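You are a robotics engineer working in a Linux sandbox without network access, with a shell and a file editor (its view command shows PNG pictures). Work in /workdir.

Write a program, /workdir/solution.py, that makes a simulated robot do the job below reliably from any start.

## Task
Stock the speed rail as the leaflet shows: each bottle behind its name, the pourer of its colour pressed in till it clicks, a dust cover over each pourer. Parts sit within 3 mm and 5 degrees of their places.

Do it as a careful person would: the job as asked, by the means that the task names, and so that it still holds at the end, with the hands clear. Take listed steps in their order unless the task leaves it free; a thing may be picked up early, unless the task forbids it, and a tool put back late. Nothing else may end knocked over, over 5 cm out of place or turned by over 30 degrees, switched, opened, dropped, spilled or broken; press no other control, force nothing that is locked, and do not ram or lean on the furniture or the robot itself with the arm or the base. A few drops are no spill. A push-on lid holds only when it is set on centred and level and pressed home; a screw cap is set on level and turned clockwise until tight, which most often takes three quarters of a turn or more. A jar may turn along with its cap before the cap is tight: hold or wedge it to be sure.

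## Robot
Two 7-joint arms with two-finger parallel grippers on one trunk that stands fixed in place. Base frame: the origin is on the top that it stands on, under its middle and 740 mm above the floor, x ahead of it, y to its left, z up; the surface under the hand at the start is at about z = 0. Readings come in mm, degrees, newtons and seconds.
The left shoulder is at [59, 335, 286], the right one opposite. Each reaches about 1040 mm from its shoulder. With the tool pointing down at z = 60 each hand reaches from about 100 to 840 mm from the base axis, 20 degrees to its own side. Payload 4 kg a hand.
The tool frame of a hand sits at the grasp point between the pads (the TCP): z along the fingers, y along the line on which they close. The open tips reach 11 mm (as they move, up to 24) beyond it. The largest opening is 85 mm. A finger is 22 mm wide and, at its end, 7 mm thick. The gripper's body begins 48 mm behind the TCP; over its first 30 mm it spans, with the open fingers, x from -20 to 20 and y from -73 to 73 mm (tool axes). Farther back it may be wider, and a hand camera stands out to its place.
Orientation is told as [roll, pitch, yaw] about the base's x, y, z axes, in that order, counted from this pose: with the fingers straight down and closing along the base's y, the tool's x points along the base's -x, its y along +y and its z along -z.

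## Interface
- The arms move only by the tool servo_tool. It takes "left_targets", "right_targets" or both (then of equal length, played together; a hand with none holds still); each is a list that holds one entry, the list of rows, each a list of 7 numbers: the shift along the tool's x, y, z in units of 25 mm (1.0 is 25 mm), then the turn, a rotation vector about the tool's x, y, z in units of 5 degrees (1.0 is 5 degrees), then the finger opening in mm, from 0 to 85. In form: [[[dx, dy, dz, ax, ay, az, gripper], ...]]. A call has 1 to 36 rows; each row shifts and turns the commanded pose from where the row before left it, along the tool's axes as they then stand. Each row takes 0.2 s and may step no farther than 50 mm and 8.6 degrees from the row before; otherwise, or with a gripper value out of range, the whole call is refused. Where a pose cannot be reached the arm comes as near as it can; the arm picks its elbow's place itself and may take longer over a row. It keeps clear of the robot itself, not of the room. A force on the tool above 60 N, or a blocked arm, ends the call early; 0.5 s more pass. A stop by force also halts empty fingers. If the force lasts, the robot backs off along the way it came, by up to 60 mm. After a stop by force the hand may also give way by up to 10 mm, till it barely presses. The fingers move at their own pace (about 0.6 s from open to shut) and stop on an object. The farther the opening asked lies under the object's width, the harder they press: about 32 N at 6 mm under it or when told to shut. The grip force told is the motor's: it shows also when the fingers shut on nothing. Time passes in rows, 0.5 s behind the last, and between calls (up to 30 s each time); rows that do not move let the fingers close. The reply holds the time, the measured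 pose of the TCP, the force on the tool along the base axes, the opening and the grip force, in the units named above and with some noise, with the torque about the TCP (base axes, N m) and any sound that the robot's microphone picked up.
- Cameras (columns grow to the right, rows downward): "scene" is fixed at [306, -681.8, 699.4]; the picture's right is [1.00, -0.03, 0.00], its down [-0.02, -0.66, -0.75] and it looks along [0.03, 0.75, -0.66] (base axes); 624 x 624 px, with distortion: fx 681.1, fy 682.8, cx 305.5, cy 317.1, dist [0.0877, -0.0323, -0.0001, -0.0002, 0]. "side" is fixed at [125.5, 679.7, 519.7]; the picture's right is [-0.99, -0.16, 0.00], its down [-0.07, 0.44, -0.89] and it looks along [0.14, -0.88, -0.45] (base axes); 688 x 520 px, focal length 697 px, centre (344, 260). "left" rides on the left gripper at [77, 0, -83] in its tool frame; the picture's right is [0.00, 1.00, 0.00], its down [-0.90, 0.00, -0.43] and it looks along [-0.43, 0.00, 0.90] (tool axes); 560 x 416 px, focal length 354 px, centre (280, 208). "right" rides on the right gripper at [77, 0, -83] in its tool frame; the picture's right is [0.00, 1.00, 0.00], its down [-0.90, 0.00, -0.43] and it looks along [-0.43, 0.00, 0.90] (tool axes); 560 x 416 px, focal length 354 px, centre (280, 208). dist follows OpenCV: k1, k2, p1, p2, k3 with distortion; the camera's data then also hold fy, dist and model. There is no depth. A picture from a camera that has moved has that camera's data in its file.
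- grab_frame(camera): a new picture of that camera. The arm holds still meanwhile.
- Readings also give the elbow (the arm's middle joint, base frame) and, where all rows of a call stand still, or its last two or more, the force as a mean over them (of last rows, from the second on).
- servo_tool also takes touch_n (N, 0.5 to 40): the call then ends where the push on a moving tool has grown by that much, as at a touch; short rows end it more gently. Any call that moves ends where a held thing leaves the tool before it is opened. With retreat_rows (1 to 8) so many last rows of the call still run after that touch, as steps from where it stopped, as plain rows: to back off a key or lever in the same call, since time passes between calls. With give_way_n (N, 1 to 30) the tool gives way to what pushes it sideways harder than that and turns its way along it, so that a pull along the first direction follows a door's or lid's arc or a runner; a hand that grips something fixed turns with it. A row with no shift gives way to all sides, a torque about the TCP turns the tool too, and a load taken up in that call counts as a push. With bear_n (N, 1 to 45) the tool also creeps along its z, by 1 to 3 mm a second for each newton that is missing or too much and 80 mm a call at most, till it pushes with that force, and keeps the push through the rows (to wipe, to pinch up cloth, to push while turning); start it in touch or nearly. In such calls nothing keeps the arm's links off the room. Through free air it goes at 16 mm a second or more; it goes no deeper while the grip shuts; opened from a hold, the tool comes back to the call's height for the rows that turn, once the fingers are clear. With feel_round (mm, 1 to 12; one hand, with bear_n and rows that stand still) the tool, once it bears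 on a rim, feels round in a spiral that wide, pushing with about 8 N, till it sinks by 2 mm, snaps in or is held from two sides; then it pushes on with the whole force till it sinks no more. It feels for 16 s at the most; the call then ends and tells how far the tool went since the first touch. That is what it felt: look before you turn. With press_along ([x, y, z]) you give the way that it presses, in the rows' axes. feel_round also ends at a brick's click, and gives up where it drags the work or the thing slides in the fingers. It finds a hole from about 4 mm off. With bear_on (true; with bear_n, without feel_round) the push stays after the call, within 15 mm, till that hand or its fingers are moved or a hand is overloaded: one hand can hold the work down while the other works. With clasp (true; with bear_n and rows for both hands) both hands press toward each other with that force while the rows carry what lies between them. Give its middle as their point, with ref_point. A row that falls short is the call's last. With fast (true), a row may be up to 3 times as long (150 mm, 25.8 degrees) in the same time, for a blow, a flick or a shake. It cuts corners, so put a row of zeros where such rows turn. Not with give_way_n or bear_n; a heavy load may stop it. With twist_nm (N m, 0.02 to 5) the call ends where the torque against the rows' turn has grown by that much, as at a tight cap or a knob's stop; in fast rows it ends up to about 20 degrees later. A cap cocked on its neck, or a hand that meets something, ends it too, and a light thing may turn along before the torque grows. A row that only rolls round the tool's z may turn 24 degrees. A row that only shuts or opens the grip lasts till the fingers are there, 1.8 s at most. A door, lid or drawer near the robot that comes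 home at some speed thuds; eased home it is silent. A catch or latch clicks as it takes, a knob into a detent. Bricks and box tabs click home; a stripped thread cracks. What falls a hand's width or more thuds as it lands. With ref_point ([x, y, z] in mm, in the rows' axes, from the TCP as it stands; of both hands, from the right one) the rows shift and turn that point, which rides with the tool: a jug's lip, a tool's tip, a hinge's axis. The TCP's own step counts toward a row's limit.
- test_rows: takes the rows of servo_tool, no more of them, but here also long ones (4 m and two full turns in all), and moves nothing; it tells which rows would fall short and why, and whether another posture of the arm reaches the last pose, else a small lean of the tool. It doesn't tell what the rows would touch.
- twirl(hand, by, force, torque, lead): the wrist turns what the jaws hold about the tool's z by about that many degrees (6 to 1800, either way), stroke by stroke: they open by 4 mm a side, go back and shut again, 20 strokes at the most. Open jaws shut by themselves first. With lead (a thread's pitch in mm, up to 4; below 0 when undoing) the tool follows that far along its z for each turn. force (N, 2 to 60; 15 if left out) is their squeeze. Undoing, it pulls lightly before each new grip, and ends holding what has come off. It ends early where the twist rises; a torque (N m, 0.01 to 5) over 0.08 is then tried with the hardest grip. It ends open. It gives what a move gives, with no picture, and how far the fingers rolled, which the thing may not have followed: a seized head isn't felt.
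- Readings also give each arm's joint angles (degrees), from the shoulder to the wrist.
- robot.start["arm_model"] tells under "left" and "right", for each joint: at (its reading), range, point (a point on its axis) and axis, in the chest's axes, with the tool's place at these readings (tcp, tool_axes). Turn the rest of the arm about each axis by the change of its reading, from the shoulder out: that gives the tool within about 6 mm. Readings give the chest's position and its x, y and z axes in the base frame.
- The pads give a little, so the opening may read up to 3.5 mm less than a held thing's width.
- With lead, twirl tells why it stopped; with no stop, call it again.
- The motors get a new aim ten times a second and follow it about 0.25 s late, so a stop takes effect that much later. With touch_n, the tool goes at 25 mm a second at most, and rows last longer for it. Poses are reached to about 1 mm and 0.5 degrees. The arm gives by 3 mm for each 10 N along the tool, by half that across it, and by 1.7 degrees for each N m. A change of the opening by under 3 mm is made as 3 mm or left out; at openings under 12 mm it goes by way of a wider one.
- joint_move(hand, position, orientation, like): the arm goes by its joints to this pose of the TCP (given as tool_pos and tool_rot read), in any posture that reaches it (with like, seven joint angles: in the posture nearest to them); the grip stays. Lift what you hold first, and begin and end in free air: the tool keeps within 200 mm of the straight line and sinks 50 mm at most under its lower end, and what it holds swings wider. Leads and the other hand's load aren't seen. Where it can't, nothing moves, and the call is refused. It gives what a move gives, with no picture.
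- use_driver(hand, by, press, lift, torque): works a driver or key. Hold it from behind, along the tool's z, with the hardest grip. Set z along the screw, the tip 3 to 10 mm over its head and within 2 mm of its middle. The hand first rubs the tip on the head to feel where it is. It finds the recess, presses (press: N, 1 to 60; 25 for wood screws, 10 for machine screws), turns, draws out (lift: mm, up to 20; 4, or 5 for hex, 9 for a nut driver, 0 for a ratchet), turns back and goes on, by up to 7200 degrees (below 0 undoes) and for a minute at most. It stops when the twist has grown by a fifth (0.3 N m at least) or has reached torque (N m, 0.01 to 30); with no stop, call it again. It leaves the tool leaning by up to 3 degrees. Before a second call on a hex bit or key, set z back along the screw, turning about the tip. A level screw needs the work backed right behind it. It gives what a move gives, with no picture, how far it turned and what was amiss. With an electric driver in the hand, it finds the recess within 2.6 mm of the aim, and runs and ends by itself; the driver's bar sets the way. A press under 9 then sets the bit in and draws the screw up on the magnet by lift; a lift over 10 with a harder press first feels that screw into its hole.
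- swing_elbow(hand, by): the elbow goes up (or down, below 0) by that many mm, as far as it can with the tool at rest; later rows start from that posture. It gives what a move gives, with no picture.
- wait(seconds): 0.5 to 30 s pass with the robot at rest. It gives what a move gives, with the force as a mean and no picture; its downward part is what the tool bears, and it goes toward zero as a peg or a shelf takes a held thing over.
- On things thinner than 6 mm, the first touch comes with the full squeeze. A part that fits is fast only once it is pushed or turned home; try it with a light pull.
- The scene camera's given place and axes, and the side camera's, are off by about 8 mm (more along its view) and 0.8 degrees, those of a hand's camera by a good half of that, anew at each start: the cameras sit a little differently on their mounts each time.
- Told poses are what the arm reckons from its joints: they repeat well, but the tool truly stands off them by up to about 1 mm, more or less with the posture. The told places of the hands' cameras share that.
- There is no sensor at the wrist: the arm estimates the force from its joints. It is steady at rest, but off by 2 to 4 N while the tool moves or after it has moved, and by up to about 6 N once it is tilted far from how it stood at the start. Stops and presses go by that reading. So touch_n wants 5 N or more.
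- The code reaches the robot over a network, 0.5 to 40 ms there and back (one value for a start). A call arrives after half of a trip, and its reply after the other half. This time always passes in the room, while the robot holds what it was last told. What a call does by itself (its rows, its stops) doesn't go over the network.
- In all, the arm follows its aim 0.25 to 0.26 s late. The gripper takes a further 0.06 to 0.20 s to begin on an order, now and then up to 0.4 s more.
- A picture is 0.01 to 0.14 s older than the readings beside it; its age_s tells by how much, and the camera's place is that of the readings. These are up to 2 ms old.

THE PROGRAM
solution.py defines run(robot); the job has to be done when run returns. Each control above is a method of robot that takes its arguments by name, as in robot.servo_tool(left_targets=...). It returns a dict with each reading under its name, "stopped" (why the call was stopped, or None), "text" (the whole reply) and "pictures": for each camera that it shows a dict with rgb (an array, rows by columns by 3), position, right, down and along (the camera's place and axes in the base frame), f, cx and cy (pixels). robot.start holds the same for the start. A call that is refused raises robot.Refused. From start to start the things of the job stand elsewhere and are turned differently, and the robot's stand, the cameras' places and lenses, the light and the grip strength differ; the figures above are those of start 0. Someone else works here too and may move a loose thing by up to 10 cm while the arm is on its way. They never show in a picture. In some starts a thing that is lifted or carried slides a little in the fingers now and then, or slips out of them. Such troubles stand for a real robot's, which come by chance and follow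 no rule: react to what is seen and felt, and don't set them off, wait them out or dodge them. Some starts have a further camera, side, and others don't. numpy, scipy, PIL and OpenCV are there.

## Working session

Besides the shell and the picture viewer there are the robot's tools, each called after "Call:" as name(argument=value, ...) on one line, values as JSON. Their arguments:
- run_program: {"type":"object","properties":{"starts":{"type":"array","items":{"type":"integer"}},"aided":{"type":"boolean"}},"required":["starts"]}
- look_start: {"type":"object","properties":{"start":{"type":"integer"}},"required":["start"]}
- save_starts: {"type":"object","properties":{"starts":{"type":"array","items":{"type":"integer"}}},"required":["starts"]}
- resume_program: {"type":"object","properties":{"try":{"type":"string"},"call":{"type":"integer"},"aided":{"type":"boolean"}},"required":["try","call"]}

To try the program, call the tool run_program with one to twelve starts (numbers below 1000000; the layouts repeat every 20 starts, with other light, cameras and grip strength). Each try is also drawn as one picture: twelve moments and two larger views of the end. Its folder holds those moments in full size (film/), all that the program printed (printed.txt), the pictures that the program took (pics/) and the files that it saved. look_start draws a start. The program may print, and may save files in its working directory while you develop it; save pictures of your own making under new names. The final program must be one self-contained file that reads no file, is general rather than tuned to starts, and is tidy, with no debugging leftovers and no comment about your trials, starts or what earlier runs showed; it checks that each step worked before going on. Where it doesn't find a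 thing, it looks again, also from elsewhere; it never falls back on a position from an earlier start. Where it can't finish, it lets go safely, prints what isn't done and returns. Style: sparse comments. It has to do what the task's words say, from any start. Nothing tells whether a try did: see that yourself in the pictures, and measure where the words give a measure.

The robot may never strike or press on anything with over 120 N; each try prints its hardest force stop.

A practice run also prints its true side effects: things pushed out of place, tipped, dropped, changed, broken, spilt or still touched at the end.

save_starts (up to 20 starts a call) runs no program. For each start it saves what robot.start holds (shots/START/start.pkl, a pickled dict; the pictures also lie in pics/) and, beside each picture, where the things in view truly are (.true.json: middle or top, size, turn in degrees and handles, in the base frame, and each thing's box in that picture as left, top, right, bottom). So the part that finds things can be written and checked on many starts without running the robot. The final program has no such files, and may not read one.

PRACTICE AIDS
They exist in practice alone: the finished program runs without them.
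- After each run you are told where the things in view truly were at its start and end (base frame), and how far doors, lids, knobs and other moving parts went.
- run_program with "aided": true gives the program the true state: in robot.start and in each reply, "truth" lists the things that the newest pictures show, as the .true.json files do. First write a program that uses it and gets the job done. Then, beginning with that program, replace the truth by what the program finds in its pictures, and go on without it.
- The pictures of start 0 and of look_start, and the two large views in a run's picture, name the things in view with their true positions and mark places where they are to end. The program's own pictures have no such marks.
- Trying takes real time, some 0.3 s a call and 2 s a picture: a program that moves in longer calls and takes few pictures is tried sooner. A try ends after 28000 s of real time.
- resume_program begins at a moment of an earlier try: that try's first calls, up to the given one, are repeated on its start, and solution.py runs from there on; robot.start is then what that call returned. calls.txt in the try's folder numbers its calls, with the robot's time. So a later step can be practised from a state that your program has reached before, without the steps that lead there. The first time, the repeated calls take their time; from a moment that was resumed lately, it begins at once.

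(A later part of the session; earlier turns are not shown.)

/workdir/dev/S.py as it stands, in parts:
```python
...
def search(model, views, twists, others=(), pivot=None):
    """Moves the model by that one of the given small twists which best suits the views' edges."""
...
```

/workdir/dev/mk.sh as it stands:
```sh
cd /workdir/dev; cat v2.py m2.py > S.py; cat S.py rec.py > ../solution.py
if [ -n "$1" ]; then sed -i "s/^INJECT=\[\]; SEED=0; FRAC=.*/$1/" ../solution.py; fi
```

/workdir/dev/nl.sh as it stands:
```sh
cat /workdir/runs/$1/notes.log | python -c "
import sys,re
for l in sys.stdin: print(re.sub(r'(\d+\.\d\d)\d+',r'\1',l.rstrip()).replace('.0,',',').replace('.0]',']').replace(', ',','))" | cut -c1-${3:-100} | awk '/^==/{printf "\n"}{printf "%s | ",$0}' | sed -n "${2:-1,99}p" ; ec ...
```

```bash
cd /workdir/dev; sh mk.sh; grep -n '^INJECT' ../solution.py; sh nl.sh 022_start22 '1,99' 110 | grep 'cover green' | cut -c1-3500
```

```text
1483:INJECT=[]; SEED=0; FRAC=(0.05,0.9)
== dust cover green | plan 24.23 right [-0,0,-135] [0,0,-60] | locate [-1.03,-2.74,0] 0.75 | plan 21.16 right [-0,0,-135] [0,0,-60] | before [0.13,0.51,0.96] 0.75 | INJECT 11 | trouble it slipped out of the fingers | spot [358.3,110.2,189] 0 0 0.0 [364,29.5,189] 0 0 0.0 [358.5,-51.8,189] 0 0 0.0 [359.5,-133.2,189] 0 0 0.0 [46 | plan 78.14 right [-0,-0.25,-212.22] [0,0,-242.22] 57.2 [275,275,17.75] True | locate [-1.55,1.07,0] 0.76 | plan 75.94 right [-0,-0.25,-212.44] [0,0,-242.44] 57.2 [275,275,17.75] True | before [0.7,-0.47,2.22] 0.84 | in hand 35.3 [-0.36,0.06,0.14] 90.4 0.89 | touch True [0.54,0.47,1.32] | placed [-1.96,3.1,0] 0.23 | trouble it is not where it was put | spot [359.6,108.5,189] 0 0 0.0 [357.3,20.5,189] 0 0 0.0 [356.6,-54.9,189] 0 0 0.0 [356.3,-134.9,189] 0 0 0.0 [ | plan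 92.55 right [-0,-0.1,-63.62] [0,0,-93.62] 57.2 [275,275,17.75] True | locate [0.06,-0.37,0] 0.72 | ends 0 1 | plan 100.96 right [-0,-0.1,-63.69] [0,0,41.31] 57.2 [275,275,17.75] True | locate [-0.19,1.31,0] 0.7 | ends 0 1 | plan 89.01 right [-0,-0.1,-63.31] [0,0,-93.31] 57.2 [275,275,17.75] True | locate [0.61,-0.87,0] 0.72 | ends 0 1 | plan 101.22 right [-0,-0.1,-63.67] [0,0,41.33] 57.2 [275,275,17.75] True | locate [-0.27,0.92,0] 0.66 | ends 0 1 | plan 88.87 right [-0,-0.1,-63.42] [0,0,-93.42] 57.2 [275,275,17.75] True | locate [0.53,-1.01,0] 0.73 | plan 88.91 right [-0,-0.1,-63.68] [0,0,-93.68] 57.2 [275,275,17.75] True | before [-0.06,1.03,2.39] 0.72 | in hand 34.4 [0.16,0.57,-0.11] 90.05 0.85 | touch True [0.49,-0.12,1.61] | placed [3.48,-0.44,0] 0.19 | trouble it is not where it was put | spot [359.5,108.6,189] 0 0 0.0 [357,25.1,189] 0 0 0.0 [356.6,-54.9,189] 0 0 0.0 [356.3,-134.9,189] 0 0 0.0 [28 | 
== dust cover green | plan 130.94 right [-0,-0.17,-93.4] [0,0,-93.4] 57.2 [275,275,17.75] True | locate [0.11,-0.55,0] 0.72 | plan 127.52 right [-0,-0.17,-93.44] [0,0,-93.44] 57.2 [275,275,17.75] True | before [0.34,0.95,2.77] 0.79 | in hand 34.0 [-0.26,1.21,0.49] 89.76 0.87 | touch True [-0.11,0.49,1.35] | placed [0.03,0.57,0] 0.68 | plan 167.4 right [-0,0.06,-93.39] [0,0,-93.39] 57.2 [275,275,17.75] True | locate [-0.02,0.41,0] 0.69 | plan 167.49 right [-0,0.06,-93.37] [0,0,-93.37] 57.2 [275,275,17.75] True | before [-0.17,-0.53,-0.38] 0.77 | in hand 34.4 [-0.28,1.04,-0.11] 89.68 0.82 | touch True [0.5,1,1.37] | placed [-4.67,1.03,0] 0.19 | trouble it is not where it was put | spot [359.2,108.2,189] 0 0 0.0 [357,25.1,189] 0 0 0.0 [265.2,261.5,32] 0 0 0.33 [265.2,261.8,32.1] 180 0 0.32  | plan 210.79 right [-0,-0.2,-94] [0,0,-109] 57.2 [250,275,17.75] True | locate [0.3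,-0.12,0] 0.68 | plan 206.32 right [-0,-0.2,-93.87] [0,0,-108.87] 57.2 [250,275,17.75] True | before [-0.57,0.83,2.53] 0.51 | in hand 34.0 [-0.26,1.2,0.23] 90.4 0.89 | touch True [0.06,-0.65,1.31] | placed [0.17,1.27,0] 0.76 | plan 245.81 right [-0,-0.1,-109.11] [0,0,-109.11] 57.2 [250,275,17.75] True | locate [0.21,-0.36,0] 0.76 | plan 245.74 right [-0,-0.1,-109.16] [0,0,-109.16] 57.2 [250,275,17.75] True | before [-0.35,0.11,0.02] 0.82 | in hand 34.9 [-0.14,1.16,-0.08] 89.98 0.88 | touch True [-0.09,-0.37,1.22] | placed [-0.75,0.63,0] 0.8 | plan 285.75 right [-0,-0.22,-109.29] [0,0,-109.29] 57.2 [250,275,17.75] True | locate [-0.01,-0.16,0] 0.82 | plan 285.75 right [-0,-0.22,-109.3] [0,0,-109.3] 57.2 [250,275,17.75] True | before [0.08,0.14,0.5] 0.85 | in hand 35.3 [-0.17,1.26,0.21] 90.01 0.88 | touch True [-0.14,-0.38,1.49] | placed [4.75,0.33,0] 0.09 | trouble it is not where it was put | spot [360.1,108.7,189] 0 0 0.0 [361.2,34.3,189] 0 0 0.0 [270.5,252.1,32] 0 0 0.38 [270.6,252.1,32.1] 180 0 0.3 | last look 0.78 0.92 | last look | 
```

Call:
run_program(starts=[58,59,60,61,62,63,64,65,66,67,68,69])

```text
start 58: the program ran to its end; ended at 383 s after 228 calls; force stops 0; side effects: none; picture: runs/023_start58/film.png
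truly, at the start (base frame, mm): green house bottle middle [462.0, -277.0, 75.0], turned -168.0 degrees; dust cover middle [477.0, 144.0, 32.0], turned -84.0 degrees; yellow house bottle middle [276.0, 260.0, 75.0], turned -105.0 degrees; dust cover middle [449.0, 75.0, 32.0], turned -102.0 degrees; orange house bottle middle [223.0, -208.0, 75.0], turned -57.0 degrees; dust cover middle [453.0, -66.0, 32.0], turned 171.0 degrees; purple house bottle middle [391.0, 257.0, 75.0], turned -120.0 degrees; dust cover middle [453.0, -161.0, 32.0], turned -102.0 degrees; green pourer middle [246.0, 27.0, 49.0], turned -52.0 degrees; yellow pourer middle [250.0, 159.0, 49.0], turned 13.0 degrees; orange pourer middle [244.0, -39.0, 49.0], turned 78.0 degrees; purple pourer middle [248.0, 93.0, 49.0], turned 143.0 degrees; purple straw middle [415.0, 375.0, 88.0], turned -90.0 degrees; purple straw middle [370.0, 375.0, 88.0], turned -90.0 degrees; purple straw middle [325.0, 375.0, 88.0], turned -90.0 degrees; straw block middle [370.0, 375.0, 24.0], turned 0.0 degrees
truly, at the end (base frame, mm): green house bottle middle [360.0, 110.0, 79.0], turned -168.0 degrees; dust cover middle [360.0, 110.0, 189.0], turned -84.0 degrees; yellow house bottle middle [359.0, 29.0, 79.0], turned -105.0 degrees; dust cover middle [359.0, 30.0, 189.0], turned -102.0 degrees; orange house bottle middle [360.0, -49.0, 79.0], turned -57.0 degrees; dust cover middle [360.0, -48.0, 189.0], turned -129.0 degrees; purple house bottle middle [359.0, -131.0, 79.0], turned -120.0 degrees; dust cover middle [359.0, -130.0, 189.0], turned -88.0 degrees; green pourer middle [360.0, 110.0, 173.0], turned -90.0 degrees; yellow pourer middle [359.0, 29.0, 173.0], turned -91.0 degrees; orange pourer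 middle [360.0, -49.0, 173.0], turned -89.0 degrees; purple pourer middle [359.0, -131.0, 173.0], turned -90.0 degrees; purple straw middle [325.0, 375.0, 88.0], turned -90.0 degrees; purple straw middle [370.0, 375.0, 88.0], turned -90.0 degrees; ice cone middle [300.0, 480.0, 54.0], turned -90.0 degrees; purple straw middle [415.0, 375.0, 88.0], turned -90.0 degrees

start 59: the program ran to its end; ended at 369 s after 231 calls; force stops 0; side effects: none; picture: runs/023_start59/film.png
truly, at the start (base frame, mm): green house bottle middle [456.0, -211.0, 75.0], turned -116.0 degrees; dust cover middle [492.0, 116.0, 32.0], turned -96.0 degrees; yellow house bottle middle [264.0, 260.0, 75.0], turned -80.0 degrees; dust cover middle [451.0, 20.0, 32.0], turned -63.0 degrees; orange house bottle middle [247.0, -153.0, 75.0], turned 104.0 degrees; dust cover middle [462.0, -65.0, 32.0], turned -79.0 degrees; purple house bottle middle [411.0, 266.0, 75.0], turned -91.0 degrees; dust cover middle [452.0, -138.0, 32.0], turned -88.0 degrees; green pourer middle [234.0, 34.0, 49.0], turned -47.0 degrees; yellow pourer middle [228.0, 166.0, 49.0], turned 18.0 degrees; orange pourer middle [237.0, -32.0, 49.0], turned 83.0 degrees; purple pourer middle [231.0, 100.0, 49.0], turned 148.0 degrees; purple straw middle [415.0, 375.0, 88.0], turned -90.0 degrees; purple straw middle [370.0, 375.0, 88.0], turned -90.0 degrees; purple straw middle [325.0, 375.0, 88.0], turned -90.0 degrees; straw block middle [370.0, 375.0, 24.0], turned 0.0 degrees
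truly, at the end (base frame, mm): green house bottle middle [361.0, 109.0, 79.0], turned -116.0 degrees; dust cover middle [361.0, 110.0, 189.0], turned -96.0 degrees; yellow house bottle middle [359.0, 30.0, 79.0], turned -79.0 degrees; dust cover middle [359.0, 29.0, 189.0], turned -62.0 degrees; orange house bottle middle [359.0, -51.0, 79.0], turned 104.0 degrees; dust cover middle [360.0, -50.0, 189.0], turned -80.0 degrees; purple house bottle middle [360.0, -130.0, 79.0], turned -90.0 degrees; dust cover middle [361.0, -129.0, 189.0], turned -88.0 degrees; green pourer middle [361.0, 109.0, 173.0], turned -89.0 degrees; yellow pourer middle [359.0, 30.0, 173.0], turned -89.0 degrees; orange pourer middle [359.0, -51.0, 173.0], turned -91.0 degrees; purple pourer middle [360.0, -130.0, 173.0], turned -90.0 degrees; purple straw middle [325.0, 375.0, 88.0], turned -90.0 degrees; purple straw middle [370.0, 375.0, 88.0], turned -90.0 degrees; ice cone middle [300.0, 480.0, 54.0], turned -90.0 degrees; purple straw middle [415.0, 375.0, 88.0], turned -90.0 degrees

start 60: the program ran to its end; ended at 398 s after 258 calls; force stops 0; side effects: none; picture: runs/023_start60/film.png
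truly, at the start (base frame, mm): green house bottle middle [403.0, -329.0, 75.0], turned -120.0 degrees; dust cover middle [453.0, 99.0, 32.0], turned -67.0 degrees; yellow house bottle middle [291.0, 208.0, 75.0], turned -131.0 degrees; dust cover middle [445.0, -39.0, 32.0], turned -82.0 degrees; orange house bottle middle [309.0, -335.0, 75.0], turned 83.0 degrees; dust cover middle [450.0, -109.0, 32.0], turned -112.0 degrees; purple house bottle middle [374.0, 238.0, 75.0], turned -179.0 degrees; dust cover middle [480.0, -205.0, 32.0], turned -108.0 degrees; green pourer middle [226.0, -46.0, 49.0], turned -53.0 degrees; yellow pourer middle [233.0, 86.0, 49.0], turned 12.0 degrees; orange pourer middle [222.0, -112.0, 49.0], turned 77.0 degrees; purple pourer middle [229.0, 20.0, 49.0], turned 142.0 degrees; purple straw middle [415.0, 325.0, 88.0], turned -90.0 degrees; purple straw middle [370.0, 325.0, 88.0], turned -90.0 degrees; leaflet middle [628.0, -77.0, 133.0], turned -91.0 degrees; purple straw middle [325.0, 325.0, 88.0], turned -90.0 degrees
truly, at the end (base frame, mm): green house bottle middle [360.0, 61.0, 79.0], turned -106.0 degrees; dust cover middle [360.0, 61.0, 189.0], turned -66.0 degrees; yellow house bottle middle [360.0, -20.0, 79.0], turned -132.0 degrees; dust cover middle [360.0, -19.0, 189.0], turned -82.0 degrees; orange house bottle middle [361.0, -99.0, 79.0], turned 75.0 degrees; dust cover middle [361.0, -98.0, 189.0], turned -113.0 degrees; purple house bottle middle [359.0, -181.0, 79.0], turned -178.0 degrees; dust cover middle [360.0, -180.0, 189.0], turned -109.0 degrees; green pourer middle [360.0, 61.0, 173.0], turned -91.0 degrees; yellow pourer middle [360.0, -20.0, 173.0], turned -92.0 degrees; orange pourer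 middle [361.0, -99.0, 173.0], turned -88.0 degrees; purple pourer middle [359.0, -181.0, 173.0], turned -91.0 degrees; purple straw middle [325.0, 325.0, 88.0], turned -90.0 degrees; ice cone middle [300.0, 430.0, 54.0], turned -90.0 degrees; purple straw middle [370.0, 325.0, 88.0], turned -90.0 degrees; ice cone middle [390.0, 430.0, 54.0], turned -20.0 degrees

start 61: the program ran to its end; ended at 365 s after 240 calls; force stops 0; side effects: none; picture: runs/023_start61/film.png
truly, at the start (base frame, mm): green house bottle middle [410.0, -321.0, 75.0], turned 22.0 degrees; dust cover middle [422.0, 53.0, 32.0], turned -153.0 degrees; yellow house bottle middle [200.0, 168.0, 75.0], turned -95.0 degrees; dust cover middle [443.0, -36.0, 32.0], turned -96.0 degrees; orange house bottle middle [285.0, -338.0, 75.0], turned 144.0 degrees; dust cover middle [425.0, -109.0, 32.0], turned -95.0 degrees; purple house bottle middle [415.0, 164.0, 75.0], turned -85.0 degrees; dust cover middle [413.0, -223.0, 32.0], turned -75.0 degrees; green pourer middle [171.0, -118.0, 49.0], turned -39.0 degrees; yellow pourer middle [147.0, 12.0, 49.0], turned 26.0 degrees; orange pourer middle [183.0, -183.0, 49.0], turned 91.0 degrees; purple pourer middle [159.0, -53.0, 49.0], turned 156.0 degrees; leaflet middle [582.0, -64.0, 133.0], turned -88.0 degrees; purple straw middle [365.0, 325.0, 88.0], turned -90.0 degrees; purple straw middle [320.0, 325.0, 88.0], turned -90.0 degrees; purple straw middle [275.0, 325.0, 88.0], turned -90.0 degrees
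truly, at the end (base frame, mm): green house bottle middle [309.0, 60.0, 79.0], turned 20.0 degrees; dust cover middle [309.0, 60.0, 189.0], turned -152.0 degrees; yellow house bottle middle [309.0, -21.0, 79.0], turned -110.0 degrees; dust cover middle [310.0, -22.0, 189.0], turned -96.0 degrees; orange house bottle middle [310.0, -99.0, 79.0], turned 148.0 degrees; dust cover middle [310.0, -99.0, 189.0], turned -94.0 degrees; purple house bottle middle [311.0, -179.0, 79.0], turned -85.0 degrees; dust cover middle [312.0, -179.0, 189.0], turned -46.0 degrees; green pourer middle [309.0, 60.0, 173.0], turned -92.0 degrees; yellow pourer middle [309.0, -21.0, 173.0], turned -90.0 degrees; orange pourer middle [310.0, -99.0, 173.0], turned -89.0 degrees; purple pourer middle [311.0, -179.0, 173.0], turned -91.0 degrees; purple straw middle [275.0, 325.0, 88.0], turned -90.0 degrees; ice cone middle [250.0, 430.0, 54.0], turned -90.0 degrees; purple straw middle [320.0, 325.0, 88.0], turned -90.0 degrees; ice cone middle [340.0, 430.0, 54.0], turned -20.0 degrees

start 62: the program ran to its end; ended at 381 s after 231 calls; force stops 0; side effects: none; picture: runs/023_start62/film.png
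truly, at the start (base frame, mm): green house bottle middle [481.0, -227.0, 75.0], turned -118.0 degrees; dust cover middle [457.0, 123.0, 32.0], turned 171.0 degrees; yellow house bottle middle [319.0, 233.0, 75.0], turned -123.0 degrees; dust cover middle [471.0, 16.0, 32.0], turned 131.0 degrees; orange house bottle middle [188.0, -150.0, 75.0], turned -108.0 degrees; dust cover middle [459.0, -66.0, 32.0], turned -74.0 degrees; purple house bottle middle [475.0, 203.0, 75.0], turned -115.0 degrees; dust cover middle [500.0, -156.0, 32.0], turned -87.0 degrees; green pourer middle [207.0, 11.0, 49.0], turned -67.0 degrees; yellow pourer middle [245.0, 137.0, 49.0], turned -2.0 degrees; orange pourer middle [188.0, -53.0, 49.0], turned 63.0 degrees; purple pourer middle [226.0, 74.0, 49.0], turned 128.0 degrees; purple straw middle [415.0, 375.0, 88.0], turned -90.0 degrees; purple straw middle [370.0, 375.0, 88.0], turned -90.0 degrees; purple straw middle [325.0, 375.0, 88.0], turned -90.0 degrees; leaflet middle [635.0, 15.0, 133.0], turned -91.0 degrees
truly, at the end (base frame, mm): green house bottle middle [359.0, 109.0, 79.0], turned -118.0 degrees; dust cover middle [360.0, 109.0, 189.0], turned 140.0 degrees; yellow house bottle middle [359.0, 29.0, 79.0], turned -123.0 degrees; dust cover middle [359.0, 30.0, 189.0], turned 147.0 degrees; orange house bottle middle [360.0, -49.0, 79.0], turned -107.0 degrees; dust cover middle [360.0, -49.0, 189.0], turned -74.0 degrees; purple house bottle middle [360.0, -130.0, 79.0], turned -114.0 degrees; dust cover middle [360.0, -130.0, 189.0], turned -88.0 degrees; green pourer middle [359.0, 109.0, 173.0], turned -90.0 degrees; yellow pourer middle [359.0, 29.0, 173.0], turned -91.0 degrees; orange pourer middle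 [360.0, -49.0, 173.0], turned -89.0 degrees; purple pourer middle [360.0, -130.0, 173.0], turned -89.0 degrees; purple straw middle [325.0, 375.0, 88.0], turned -90.0 degrees; purple straw middle [370.0, 375.0, 88.0], turned -90.0 degrees; ice cone middle [300.0, 480.0, 54.0], turned -90.0 degrees; purple straw middle [415.0, 375.0, 88.0], turned -90.0 degrees

start 63: the program ran to its end; ended at 386 s after 240 calls; force stops 0; side effects: none; picture: runs/023_start63/film.png
truly, at the start (base frame, mm): green house bottle middle [429.0, -279.0, 75.0], turned -23.0 degrees; dust cover middle [483.0, 135.0, 32.0], turned -120.0 degrees; yellow house bottle middle [201.0, 176.0, 75.0], turned -66.0 degrees; dust cover middle [465.0, 35.0, 32.0], turned -67.0 degrees; orange house bottle middle [283.0, -239.0, 75.0], turned -61.0 degrees; dust cover middle [483.0, -41.0, 32.0], turned 10.0 degrees; purple house bottle middle [416.0, 234.0, 75.0], turned -118.0 degrees; dust cover middle [477.0, -103.0, 32.0], turned -67.0 degrees; green pourer middle [251.0, -43.0, 49.0], turned -50.0 degrees; yellow pourer middle [251.0, 89.0, 49.0], turned 15.0 degrees; orange pourer middle [251.0, -109.0, 49.0], turned 80.0 degrees; purple pourer middle [251.0, 23.0, 49.0], turned 145.0 degrees; purple straw middle [415.0, 375.0, 88.0], turned -90.0 degrees; purple straw middle [370.0, 375.0, 88.0], turned -90.0 degrees; purple straw middle [325.0, 375.0, 88.0], turned -90.0 degrees; leaflet middle [638.0, 12.0, 133.0], turned -90.0 degrees
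truly, at the end (base frame, mm): green house bottle middle [360.0, 110.0, 79.0], turned -23.0 degrees; dust cover middle [360.0, 110.0, 189.0], turned -150.0 degrees; yellow house bottle middle [360.0, 29.0, 79.0], turned -64.0 degrees; dust cover middle [360.0, 29.0, 189.0], turned -67.0 degrees; orange house bottle middle [359.0, -49.0, 79.0], turned -60.0 degrees; dust cover middle [359.0, -50.0, 189.0], turned 10.0 degrees; purple house bottle middle [360.0, -130.0, 79.0], turned -118.0 degrees; dust cover middle [360.0, -131.0, 189.0], turned -66.0 degrees; green pourer middle [360.0, 110.0, 173.0], turned -90.0 degrees; yellow pourer middle [360.0, 29.0, 173.0], turned -91.0 degrees; orange pourer middle [359.0, -49.0, 173.0], turned -91.0 degrees; purple pourer middle [360.0, -130.0, 173.0], turned -91.0 degrees; purple straw middle [325.0, 375.0, 88.0], turned -90.0 degrees; purple straw middle [370.0, 375.0, 88.0], turned -90.0 degrees; ice cone middle [300.0, 480.0, 54.0], turned -90.0 degrees; purple straw middle [415.0, 375.0, 88.0], turned -90.0 degrees

start 64: the program ran to its end; ended at 382 s after 225 calls; force stops 0; side effects: none; picture: runs/023_start64/film.png
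truly, at the start (base frame, mm): green house bottle middle [374.0, -161.0, 75.0], turned 33.0 degrees; dust cover middle [420.0, 232.0, 32.0], turned -55.0 degrees; yellow house bottle middle [246.0, 315.0, 75.0], turned -71.0 degrees; dust cover middle [427.0, 121.0, 32.0], turned -76.0 degrees; orange house bottle middle [223.0, -152.0, 75.0], turned -70.0 degrees; dust cover middle [406.0, 60.0, 32.0], turned 3.0 degrees; purple house bottle middle [416.0, 368.0, 75.0], turned -122.0 degrees; dust cover middle [430.0, -11.0, 32.0], turned -87.0 degrees; green pourer middle [203.0, 88.0, 49.0], turned -46.0 degrees; yellow pourer middle [194.0, 220.0, 49.0], turned 19.0 degrees; orange pourer middle [208.0, 22.0, 49.0], turned 84.0 degrees; purple pourer middle [199.0, 154.0, 49.0], turned 149.0 degrees; purple straw middle [365.0, 475.0, 88.0], turned -90.0 degrees; purple straw middle [320.0, 475.0, 88.0], turned -90.0 degrees; leaflet middle [597.0, 65.0, 133.0], turned -89.0 degrees; purple straw middle [275.0, 475.0, 88.0], turned -90.0 degrees
truly, at the end (base frame, mm): green house bottle middle [310.0, 209.0, 79.0], turned 33.0 degrees; dust cover middle [310.0, 209.0, 189.0], turned -55.0 degrees; yellow house bottle middle [310.0, 129.0, 79.0], turned -71.0 degrees; dust cover middle [311.0, 130.0, 189.0], turned -76.0 degrees; orange house bottle middle [309.0, 49.0, 79.0], turned -71.0 degrees; dust cover middle [309.0, 49.0, 189.0], turned 0.0 degrees; purple house bottle middle [309.0, -31.0, 79.0], turned -125.0 degrees; dust cover middle [310.0, -30.0, 189.0], turned -88.0 degrees; green pourer middle [310.0, 209.0, 173.0], turned -90.0 degrees; yellow pourer middle [310.0, 129.0, 173.0], turned -91.0 degrees; orange pourer middle [309.0, 49.0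, 173.0], turned -90.0 degrees; purple pourer middle [309.0, -31.0, 173.0], turned -90.0 degrees; purple straw middle [275.0, 475.0, 88.0], turned -90.0 degrees; purple straw middle [320.0, 475.0, 88.0], turned -90.0 degrees; purple straw middle [365.0, 475.0, 88.0], turned -90.0 degrees; ice cone middle [250.0, 580.0, 54.0], turned -90.0 degrees

start 65: the program ran to its end; ended at 380 s after 228 calls; force stops 0; side effects: none; picture: runs/023_start65/film.png
truly, at the start (base frame, mm): green house bottle middle [400.0, -193.0, 75.0], turned -130.0 degrees; dust cover middle [499.0, 221.0, 32.0], turned -78.0 degrees; yellow house bottle middle [248.0, 343.0, 75.0], turned 68.0 degrees; dust cover middle [494.0, 157.0, 32.0], turned 118.0 degrees; orange house bottle middle [205.0, -113.0, 75.0], turned -62.0 degrees; dust cover middle [512.0, 88.0, 32.0], turned -101.0 degrees; purple house bottle middle [478.0, 359.0, 75.0], turned -49.0 degrees; dust cover middle [505.0, -68.0, 32.0], turned -65.0 degrees; green pourer middle [231.0, 77.0, 49.0], turned -42.0 degrees; yellow pourer middle [212.0, 207.0, 49.0], turned 23.0 degrees; orange pourer middle [240.0, 11.0, 49.0], turned 88.0 degrees; purple pourer middle [221.0, 142.0, 49.0], turned 153.0 degrees; purple straw middle [415.0, 475.0, 88.0], turned -90.0 degrees; leaflet middle [648.0, 70.0, 133.0], turned -89.0 degrees; purple straw middle [370.0, 475.0, 88.0], turned -90.0 degrees; purple straw middle [325.0, 475.0, 88.0], turned -90.0 degrees
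truly, at the end (base frame, mm): green house bottle middle [361.0, 210.0, 79.0], turned -130.0 degrees; dust cover middle [361.0, 210.0, 189.0], turned -78.0 degrees; yellow house bottle middle [360.0, 130.0, 79.0], turned 54.0 degrees; dust cover middle [361.0, 129.0, 189.0], turned 118.0 degrees; orange house bottle middle [359.0, 50.0, 79.0], turned -62.0 degrees; dust cover middle [360.0, 49.0, 189.0], turned -102.0 degrees; purple house bottle middle [359.0, -31.0, 79.0], turned -51.0 degrees; dust cover middle [359.0, -31.0, 189.0], turned -65.0 degrees; green pourer middle [361.0, 210.0, 173.0], turned -89.0 degrees; yellow pourer middle [360.0, 130.0, 173.0], turned -89.0 degrees; orange pourer middle [359.0, 50.0, 173.0], turned -90.0 degrees; purple pourer middle [359.0, -31.0, 173.0], turned -92.0 degrees; purple straw middle [325.0, 475.0, 88.0], turned -90.0 degrees; purple straw middle [370.0, 475.0, 88.0], turned -90.0 degrees; purple straw middle [415.0, 475.0, 88.0], turned -90.0 degrees; ice cone middle [300.0, 580.0, 54.0], turned -90.0 degrees

start 66: the program ran to its end; ended at 380 s after 235 calls; force stops 0; side effects: none; picture: runs/023_start66/film.png
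truly, at the start (base frame, mm): green house bottle middle [488.0, -191.0, 75.0], turned -116.0 degrees; dust cover middle [457.0, 208.0, 32.0], turned -102.0 degrees; yellow house bottle middle [263.0, 333.0, 75.0], turned -73.0 degrees; dust cover middle [481.0, 132.0, 32.0], turned -96.0 degrees; orange house bottle middle [173.0, -194.0, 75.0], turned -69.0 degrees; dust cover middle [458.0, 65.0, 32.0], turned -109.0 degrees; purple house bottle middle [421.0, 304.0, 75.0], turned 139.0 degrees; dust cover middle [471.0, -74.0, 32.0], turned -78.0 degrees; green pourer middle [234.0, 61.0, 49.0], turned -59.0 degrees; yellow pourer middle [254.0, 192.0, 49.0], turned 6.0 degrees; orange pourer middle [224.0, -4.0, 49.0], turned 71.0 degrees; purple pourer middle [244.0, 126.0, 49.0], turned 136.0 degrees; purple straw middle [415.0, 425.0, 88.0], turned -90.0 degrees; purple straw middle [370.0, 425.0, 88.0], turned -90.0 degrees; purple straw middle [325.0, 425.0, 88.0], turned -90.0 degrees; straw block middle [370.0, 425.0, 24.0], turned 0.0 degrees
truly, at the end (base frame, mm): green house bottle middle [359.0, 159.0, 79.0], turned -117.0 degrees; dust cover middle [359.0, 160.0, 189.0], turned -103.0 degrees; yellow house bottle middle [359.0, 79.0, 79.0], turned -77.0 degrees; dust cover middle [360.0, 79.0, 189.0], turned -96.0 degrees; orange house bottle middle [360.0, 0.0, 79.0], turned -69.0 degrees; dust cover middle [360.0, 0.0, 189.0], turned -108.0 degrees; purple house bottle middle [360.0, -80.0, 79.0], turned 139.0 degrees; dust cover middle [361.0, -80.0, 189.0], turned -79.0 degrees; green pourer middle [359.0, 159.0, 173.0], turned -89.0 degrees; yellow pourer middle [359.0, 79.0, 173.0], turned -90.0 degrees; orange pourer middle [360.0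, 0.0, 173.0], turned -90.0 degrees; purple pourer middle [360.0, -80.0, 173.0], turned -90.0 degrees; purple straw middle [325.0, 425.0, 88.0], turned -90.0 degrees; purple straw middle [370.0, 425.0, 88.0], turned -90.0 degrees; purple straw middle [415.0, 425.0, 88.0], turned -90.0 degrees; ice cone middle [300.0, 530.0, 54.0], turned -90.0 degrees

start 67: the program ran to its end; ended at 390 s after 233 calls; force stops 0; side effects: none; picture: runs/023_start67/film.png
truly, at the start (base frame, mm): green house bottle middle [394.0, -270.0, 75.0], turned -132.0 degrees; dust cover middle [474.0, 144.0, 32.0], turned -113.0 degrees; yellow house bottle middle [249.0, 221.0, 75.0], turned -100.0 degrees; dust cover middle [453.0, 5.0, 32.0], turned -67.0 degrees; orange house bottle middle [178.0, -200.0, 75.0], turned 152.0 degrees; dust cover middle [476.0, -56.0, 32.0], turned 5.0 degrees; purple house bottle middle [353.0, 234.0, 75.0], turned 56.0 degrees; dust cover middle [452.0, -186.0, 32.0], turned -108.0 degrees; green pourer middle [228.0, -36.0, 49.0], turned -53.0 degrees; yellow pourer middle [236.0, 96.0, 49.0], turned 12.0 degrees; orange pourer middle [224.0, -102.0, 49.0], turned 77.0 degrees; purple pourer middle [232.0, 30.0, 49.0], turned 142.0 degrees; purple straw middle [415.0, 375.0, 88.0], turned -90.0 degrees; purple straw middle [370.0, 375.0, 88.0], turned -90.0 degrees; leaflet middle [627.0, 1.0, 133.0], turned -95.0 degrees; purple straw middle [325.0, 375.0, 88.0], turned -90.0 degrees
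truly, at the end (base frame, mm): green house bottle middle [360.0, 109.0, 79.0], turned -132.0 degrees; dust cover middle [360.0, 110.0, 189.0], turned -114.0 degrees; yellow house bottle middle [360.0, 29.0, 79.0], turned -100.0 degrees; dust cover middle [360.0, 29.0, 189.0], turned -66.0 degrees; orange house bottle middle [360.0, -49.0, 79.0], turned 152.0 degrees; dust cover middle [360.0, -49.0, 189.0], turned 64.0 degrees; purple house bottle middle [359.0, -130.0, 79.0], turned 55.0 degrees; dust cover middle [359.0, -130.0, 189.0], turned -78.0 degrees; green pourer middle [360.0, 109.0, 173.0], turned -90.0 degrees; yellow pourer middle [360.0, 29.0, 173.0], turned -91.0 degrees; orange pourer middle [360.0, -49.0, 173.0], turned -89.0 degrees; purple pourer middle [359.0, -130.0, 173.0], turned -91.0 degrees; purple straw middle [325.0, 375.0, 88.0], turned -90.0 degrees; purple straw middle [370.0, 375.0, 88.0], turned -90.0 degrees; ice cone middle [300.0, 480.0, 54.0], turned -90.0 degrees; purple straw middle [415.0, 375.0, 88.0], turned -90.0 degrees

start 68: the program ran to its end; ended at 392 s after 242 calls; force stops 0; side effects: none; picture: runs/023_start68/film.png
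truly, at the start (base frame, mm): green house bottle middle [392.0, -199.0, 75.0], turned -92.0 degrees; dust cover middle [508.0, 166.0, 32.0], turned -96.0 degrees; yellow house bottle middle [325.0, 312.0, 75.0], turned -91.0 degrees; dust cover middle [502.0, 81.0, 32.0], turned 1.0 degrees; orange house bottle middle [264.0, -235.0, 75.0], turned -42.0 degrees; dust cover middle [447.0, -3.0, 32.0], turned -108.0 degrees; purple house bottle middle [473.0, 257.0, 75.0], turned 116.0 degrees; dust cover middle [464.0, -124.0, 32.0], turned 19.0 degrees; green pourer middle [221.0, 62.0, 49.0], turned -56.0 degrees; yellow pourer middle [235.0, 193.0, 49.0], turned 9.0 degrees; orange pourer middle [213.0, -4.0, 49.0], turned 74.0 degrees; purple pourer middle [228.0, 127.0, 49.0], turned 139.0 degrees; purple straw middle [415.0, 425.0, 88.0], turned -90.0 degrees; purple straw middle [370.0, 425.0, 88.0], turned -90.0 degrees; purple straw middle [325.0, 425.0, 88.0], turned -90.0 degrees; straw block middle [370.0, 425.0, 24.0], turned 0.0 degrees
truly, at the end (base frame, mm): green house bottle middle [360.0, 160.0, 79.0], turned -92.0 degrees; dust cover middle [360.0, 161.0, 189.0], turned -96.0 degrees; yellow house bottle middle [359.0, 80.0, 79.0], turned -91.0 degrees; dust cover middle [359.0, 80.0, 189.0], turned 0.0 degrees; orange house bottle middle [359.0, -1.0, 79.0], turned -42.0 degrees; dust cover middle [360.0, -81.0, 189.0], turned -109.0 degrees; purple house bottle middle [360.0, -80.0, 79.0], turned 116.0 degrees; dust cover middle [359.0, -1.0, 189.0], turned 34.0 degrees; green pourer middle [360.0, 160.0, 173.0], turned -89.0 degrees; yellow pourer middle [359.0, 80.0, 173.0], turned -89.0 degrees; orange pourer middle [359.0, -1.0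, 173.0], turned -89.0 degrees; purple pourer middle [360.0, -80.0, 173.0], turned -92.0 degrees; purple straw middle [325.0, 425.0, 88.0], turned -90.0 degrees; purple straw middle [370.0, 425.0, 88.0], turned -90.0 degrees; purple straw middle [415.0, 425.0, 88.0], turned -90.0 degrees; ice cone middle [390.0, 530.0, 54.0], turned -20.0 degrees

start 69: the program ran to its end; ended at 378 s after 225 calls; force stops 0; side effects: none; picture: runs/023_start69/film.png
truly, at the start (base frame, mm): green house bottle middle [369.0, -154.0, 75.0], turned 157.0 degrees; dust cover middle [437.0, 240.0, 32.0], turned -72.0 degrees; yellow house bottle middle [219.0, 328.0, 75.0], turned -57.0 degrees; dust cover middle [443.0, 93.0, 32.0], turned -80.0 degrees; orange house bottle middle [149.0, -160.0, 75.0], turned -113.0 degrees; dust cover middle [442.0, 29.0, 32.0], turned 93.0 degrees; purple house bottle middle [442.0, 315.0, 75.0], turned -78.0 degrees; dust cover middle [411.0, -64.0, 32.0], turned -66.0 degrees; green pourer middle [169.0, 70.0, 49.0], turned -58.0 degrees; yellow pourer middle [188.0, 201.0, 49.0], turned 7.0 degrees; orange pourer middle [160.0, 5.0, 49.0], turned 72.0 degrees; purple pourer middle [179.0, 136.0, 49.0], turned 137.0 degrees; purple straw middle [365.0, 475.0, 88.0], turned -90.0 degrees; ice cone middle [430.0, 580.0, 54.0], turned 50.0 degrees; purple straw middle [320.0, 475.0, 88.0], turned -90.0 degrees; purple straw middle [275.0, 475.0, 88.0], turned -90.0 degrees
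truly, at the end (base frame, mm): green house bottle middle [309.0, 210.0, 79.0], turned 157.0 degrees; dust cover middle [309.0, 210.0, 189.0], turned -75.0 degrees; yellow house bottle middle [311.0, 129.0, 79.0], turned -56.0 degrees; dust cover middle [311.0, 130.0, 189.0], turned -79.0 degrees; orange house bottle middle [309.0, 50.0, 79.0], turned -113.0 degrees; dust cover middle [309.0, 50.0, 189.0], turned 98.0 degrees; purple house bottle middle [309.0, -30.0, 79.0], turned -78.0 degrees; dust cover middle [309.0, -30.0, 189.0], turned -51.0 degrees; green pourer middle [309.0, 210.0, 173.0], turned -89.0 degrees; yellow pourer middle [311.0, 129.0, 173.0], turned -90.0 degrees; orange pourer middle [309.0, 50.0, 173.0], turned -91.0 degrees; purple pourer middle [309.0, -30.0, 173.0], turned -91.0 degrees; purple straw middle [275.0, 475.0, 88.0], turned -90.0 degrees; purple straw middle [320.0, 475.0, 88.0], turned -90.0 degrees; purple straw middle [365.0, 475.0, 88.0], turned -90.0 degrees; ice cone middle [250.0, 580.0, 54.0], turned -90.0 degrees
```

```bash
cd /workdir/dev; python end.py '023_*' | tr '\n' ' '; echo; cd ../runs; python - <<'E'
import glob,re,numpy as np
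for d in sorted(glob.glob('02[13]_*')):
    cur='';out=[]
    for l in open(d+'/notes.log'):
        if l.startswith('=='):cur=l[3:].strip()
        if l.startswith('in hand'):
            v=eval(re.search(r'\[.*\]',l).group());t=float(l.split()[-2])
            if np.linalg.norm(v)>3 or t>2: out.append(f'{cur}: slide {np.round(v).tolist()} tilt {t:.0f}')
        if l.startswith('locate') and '[' in l:
            v=eval(re.search(r'\[.*\]',l).group())
            if np.linalg.norm(v)>8: out.append(f'{cur}: moved {np.round(v).tolist()}')
        if l.strip()=='locate': out.append(f'{cur}: lost')
    print(d,out)
E
```

```text
023_start58   023_start59   023_start60     [bottle green] T:it slipped out of the fing s(402,-330,75) t0 q0.82 ok    [pourer orange] spout -7.87 ok 023_start61     [pourer orange] spout 4.14 ok 023_start62   023_start63   023_start64   023_start65   023_start66   023_start67   023_start68     [cover purple] s- s(446,-4,32) t0 q0.66 ok 023_start69   
021_start52 []
021_start53 []
021_start54 []
021_start55 []
021_start56 ['pourer orange: slide [1.0, 0.0, 5.0] tilt 0']
021_start57 ['pourer yellow: slide [1.0, 0.0, 4.0] tilt 0']
023_start58 []
023_start59 []
023_start60 []
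023_start61 []
023_start62 []
023_start63 []
023_start64 ['pourer yellow: slide [-2.0, 0.0, 2.0] tilt 0', 'pourer orange: slide [-3.0, 1.0, 2.0] tilt 0']
023_start65 []
023_start66 []
023_start67 ['pourer yellow: slide [-1.0, 0.0, 5.0] tilt 0']
023_start68 ['pourer yellow: slide [-2.0, -1.0, 4.0] tilt 0', 'dust cover purple: lost']
023_start69 []
```

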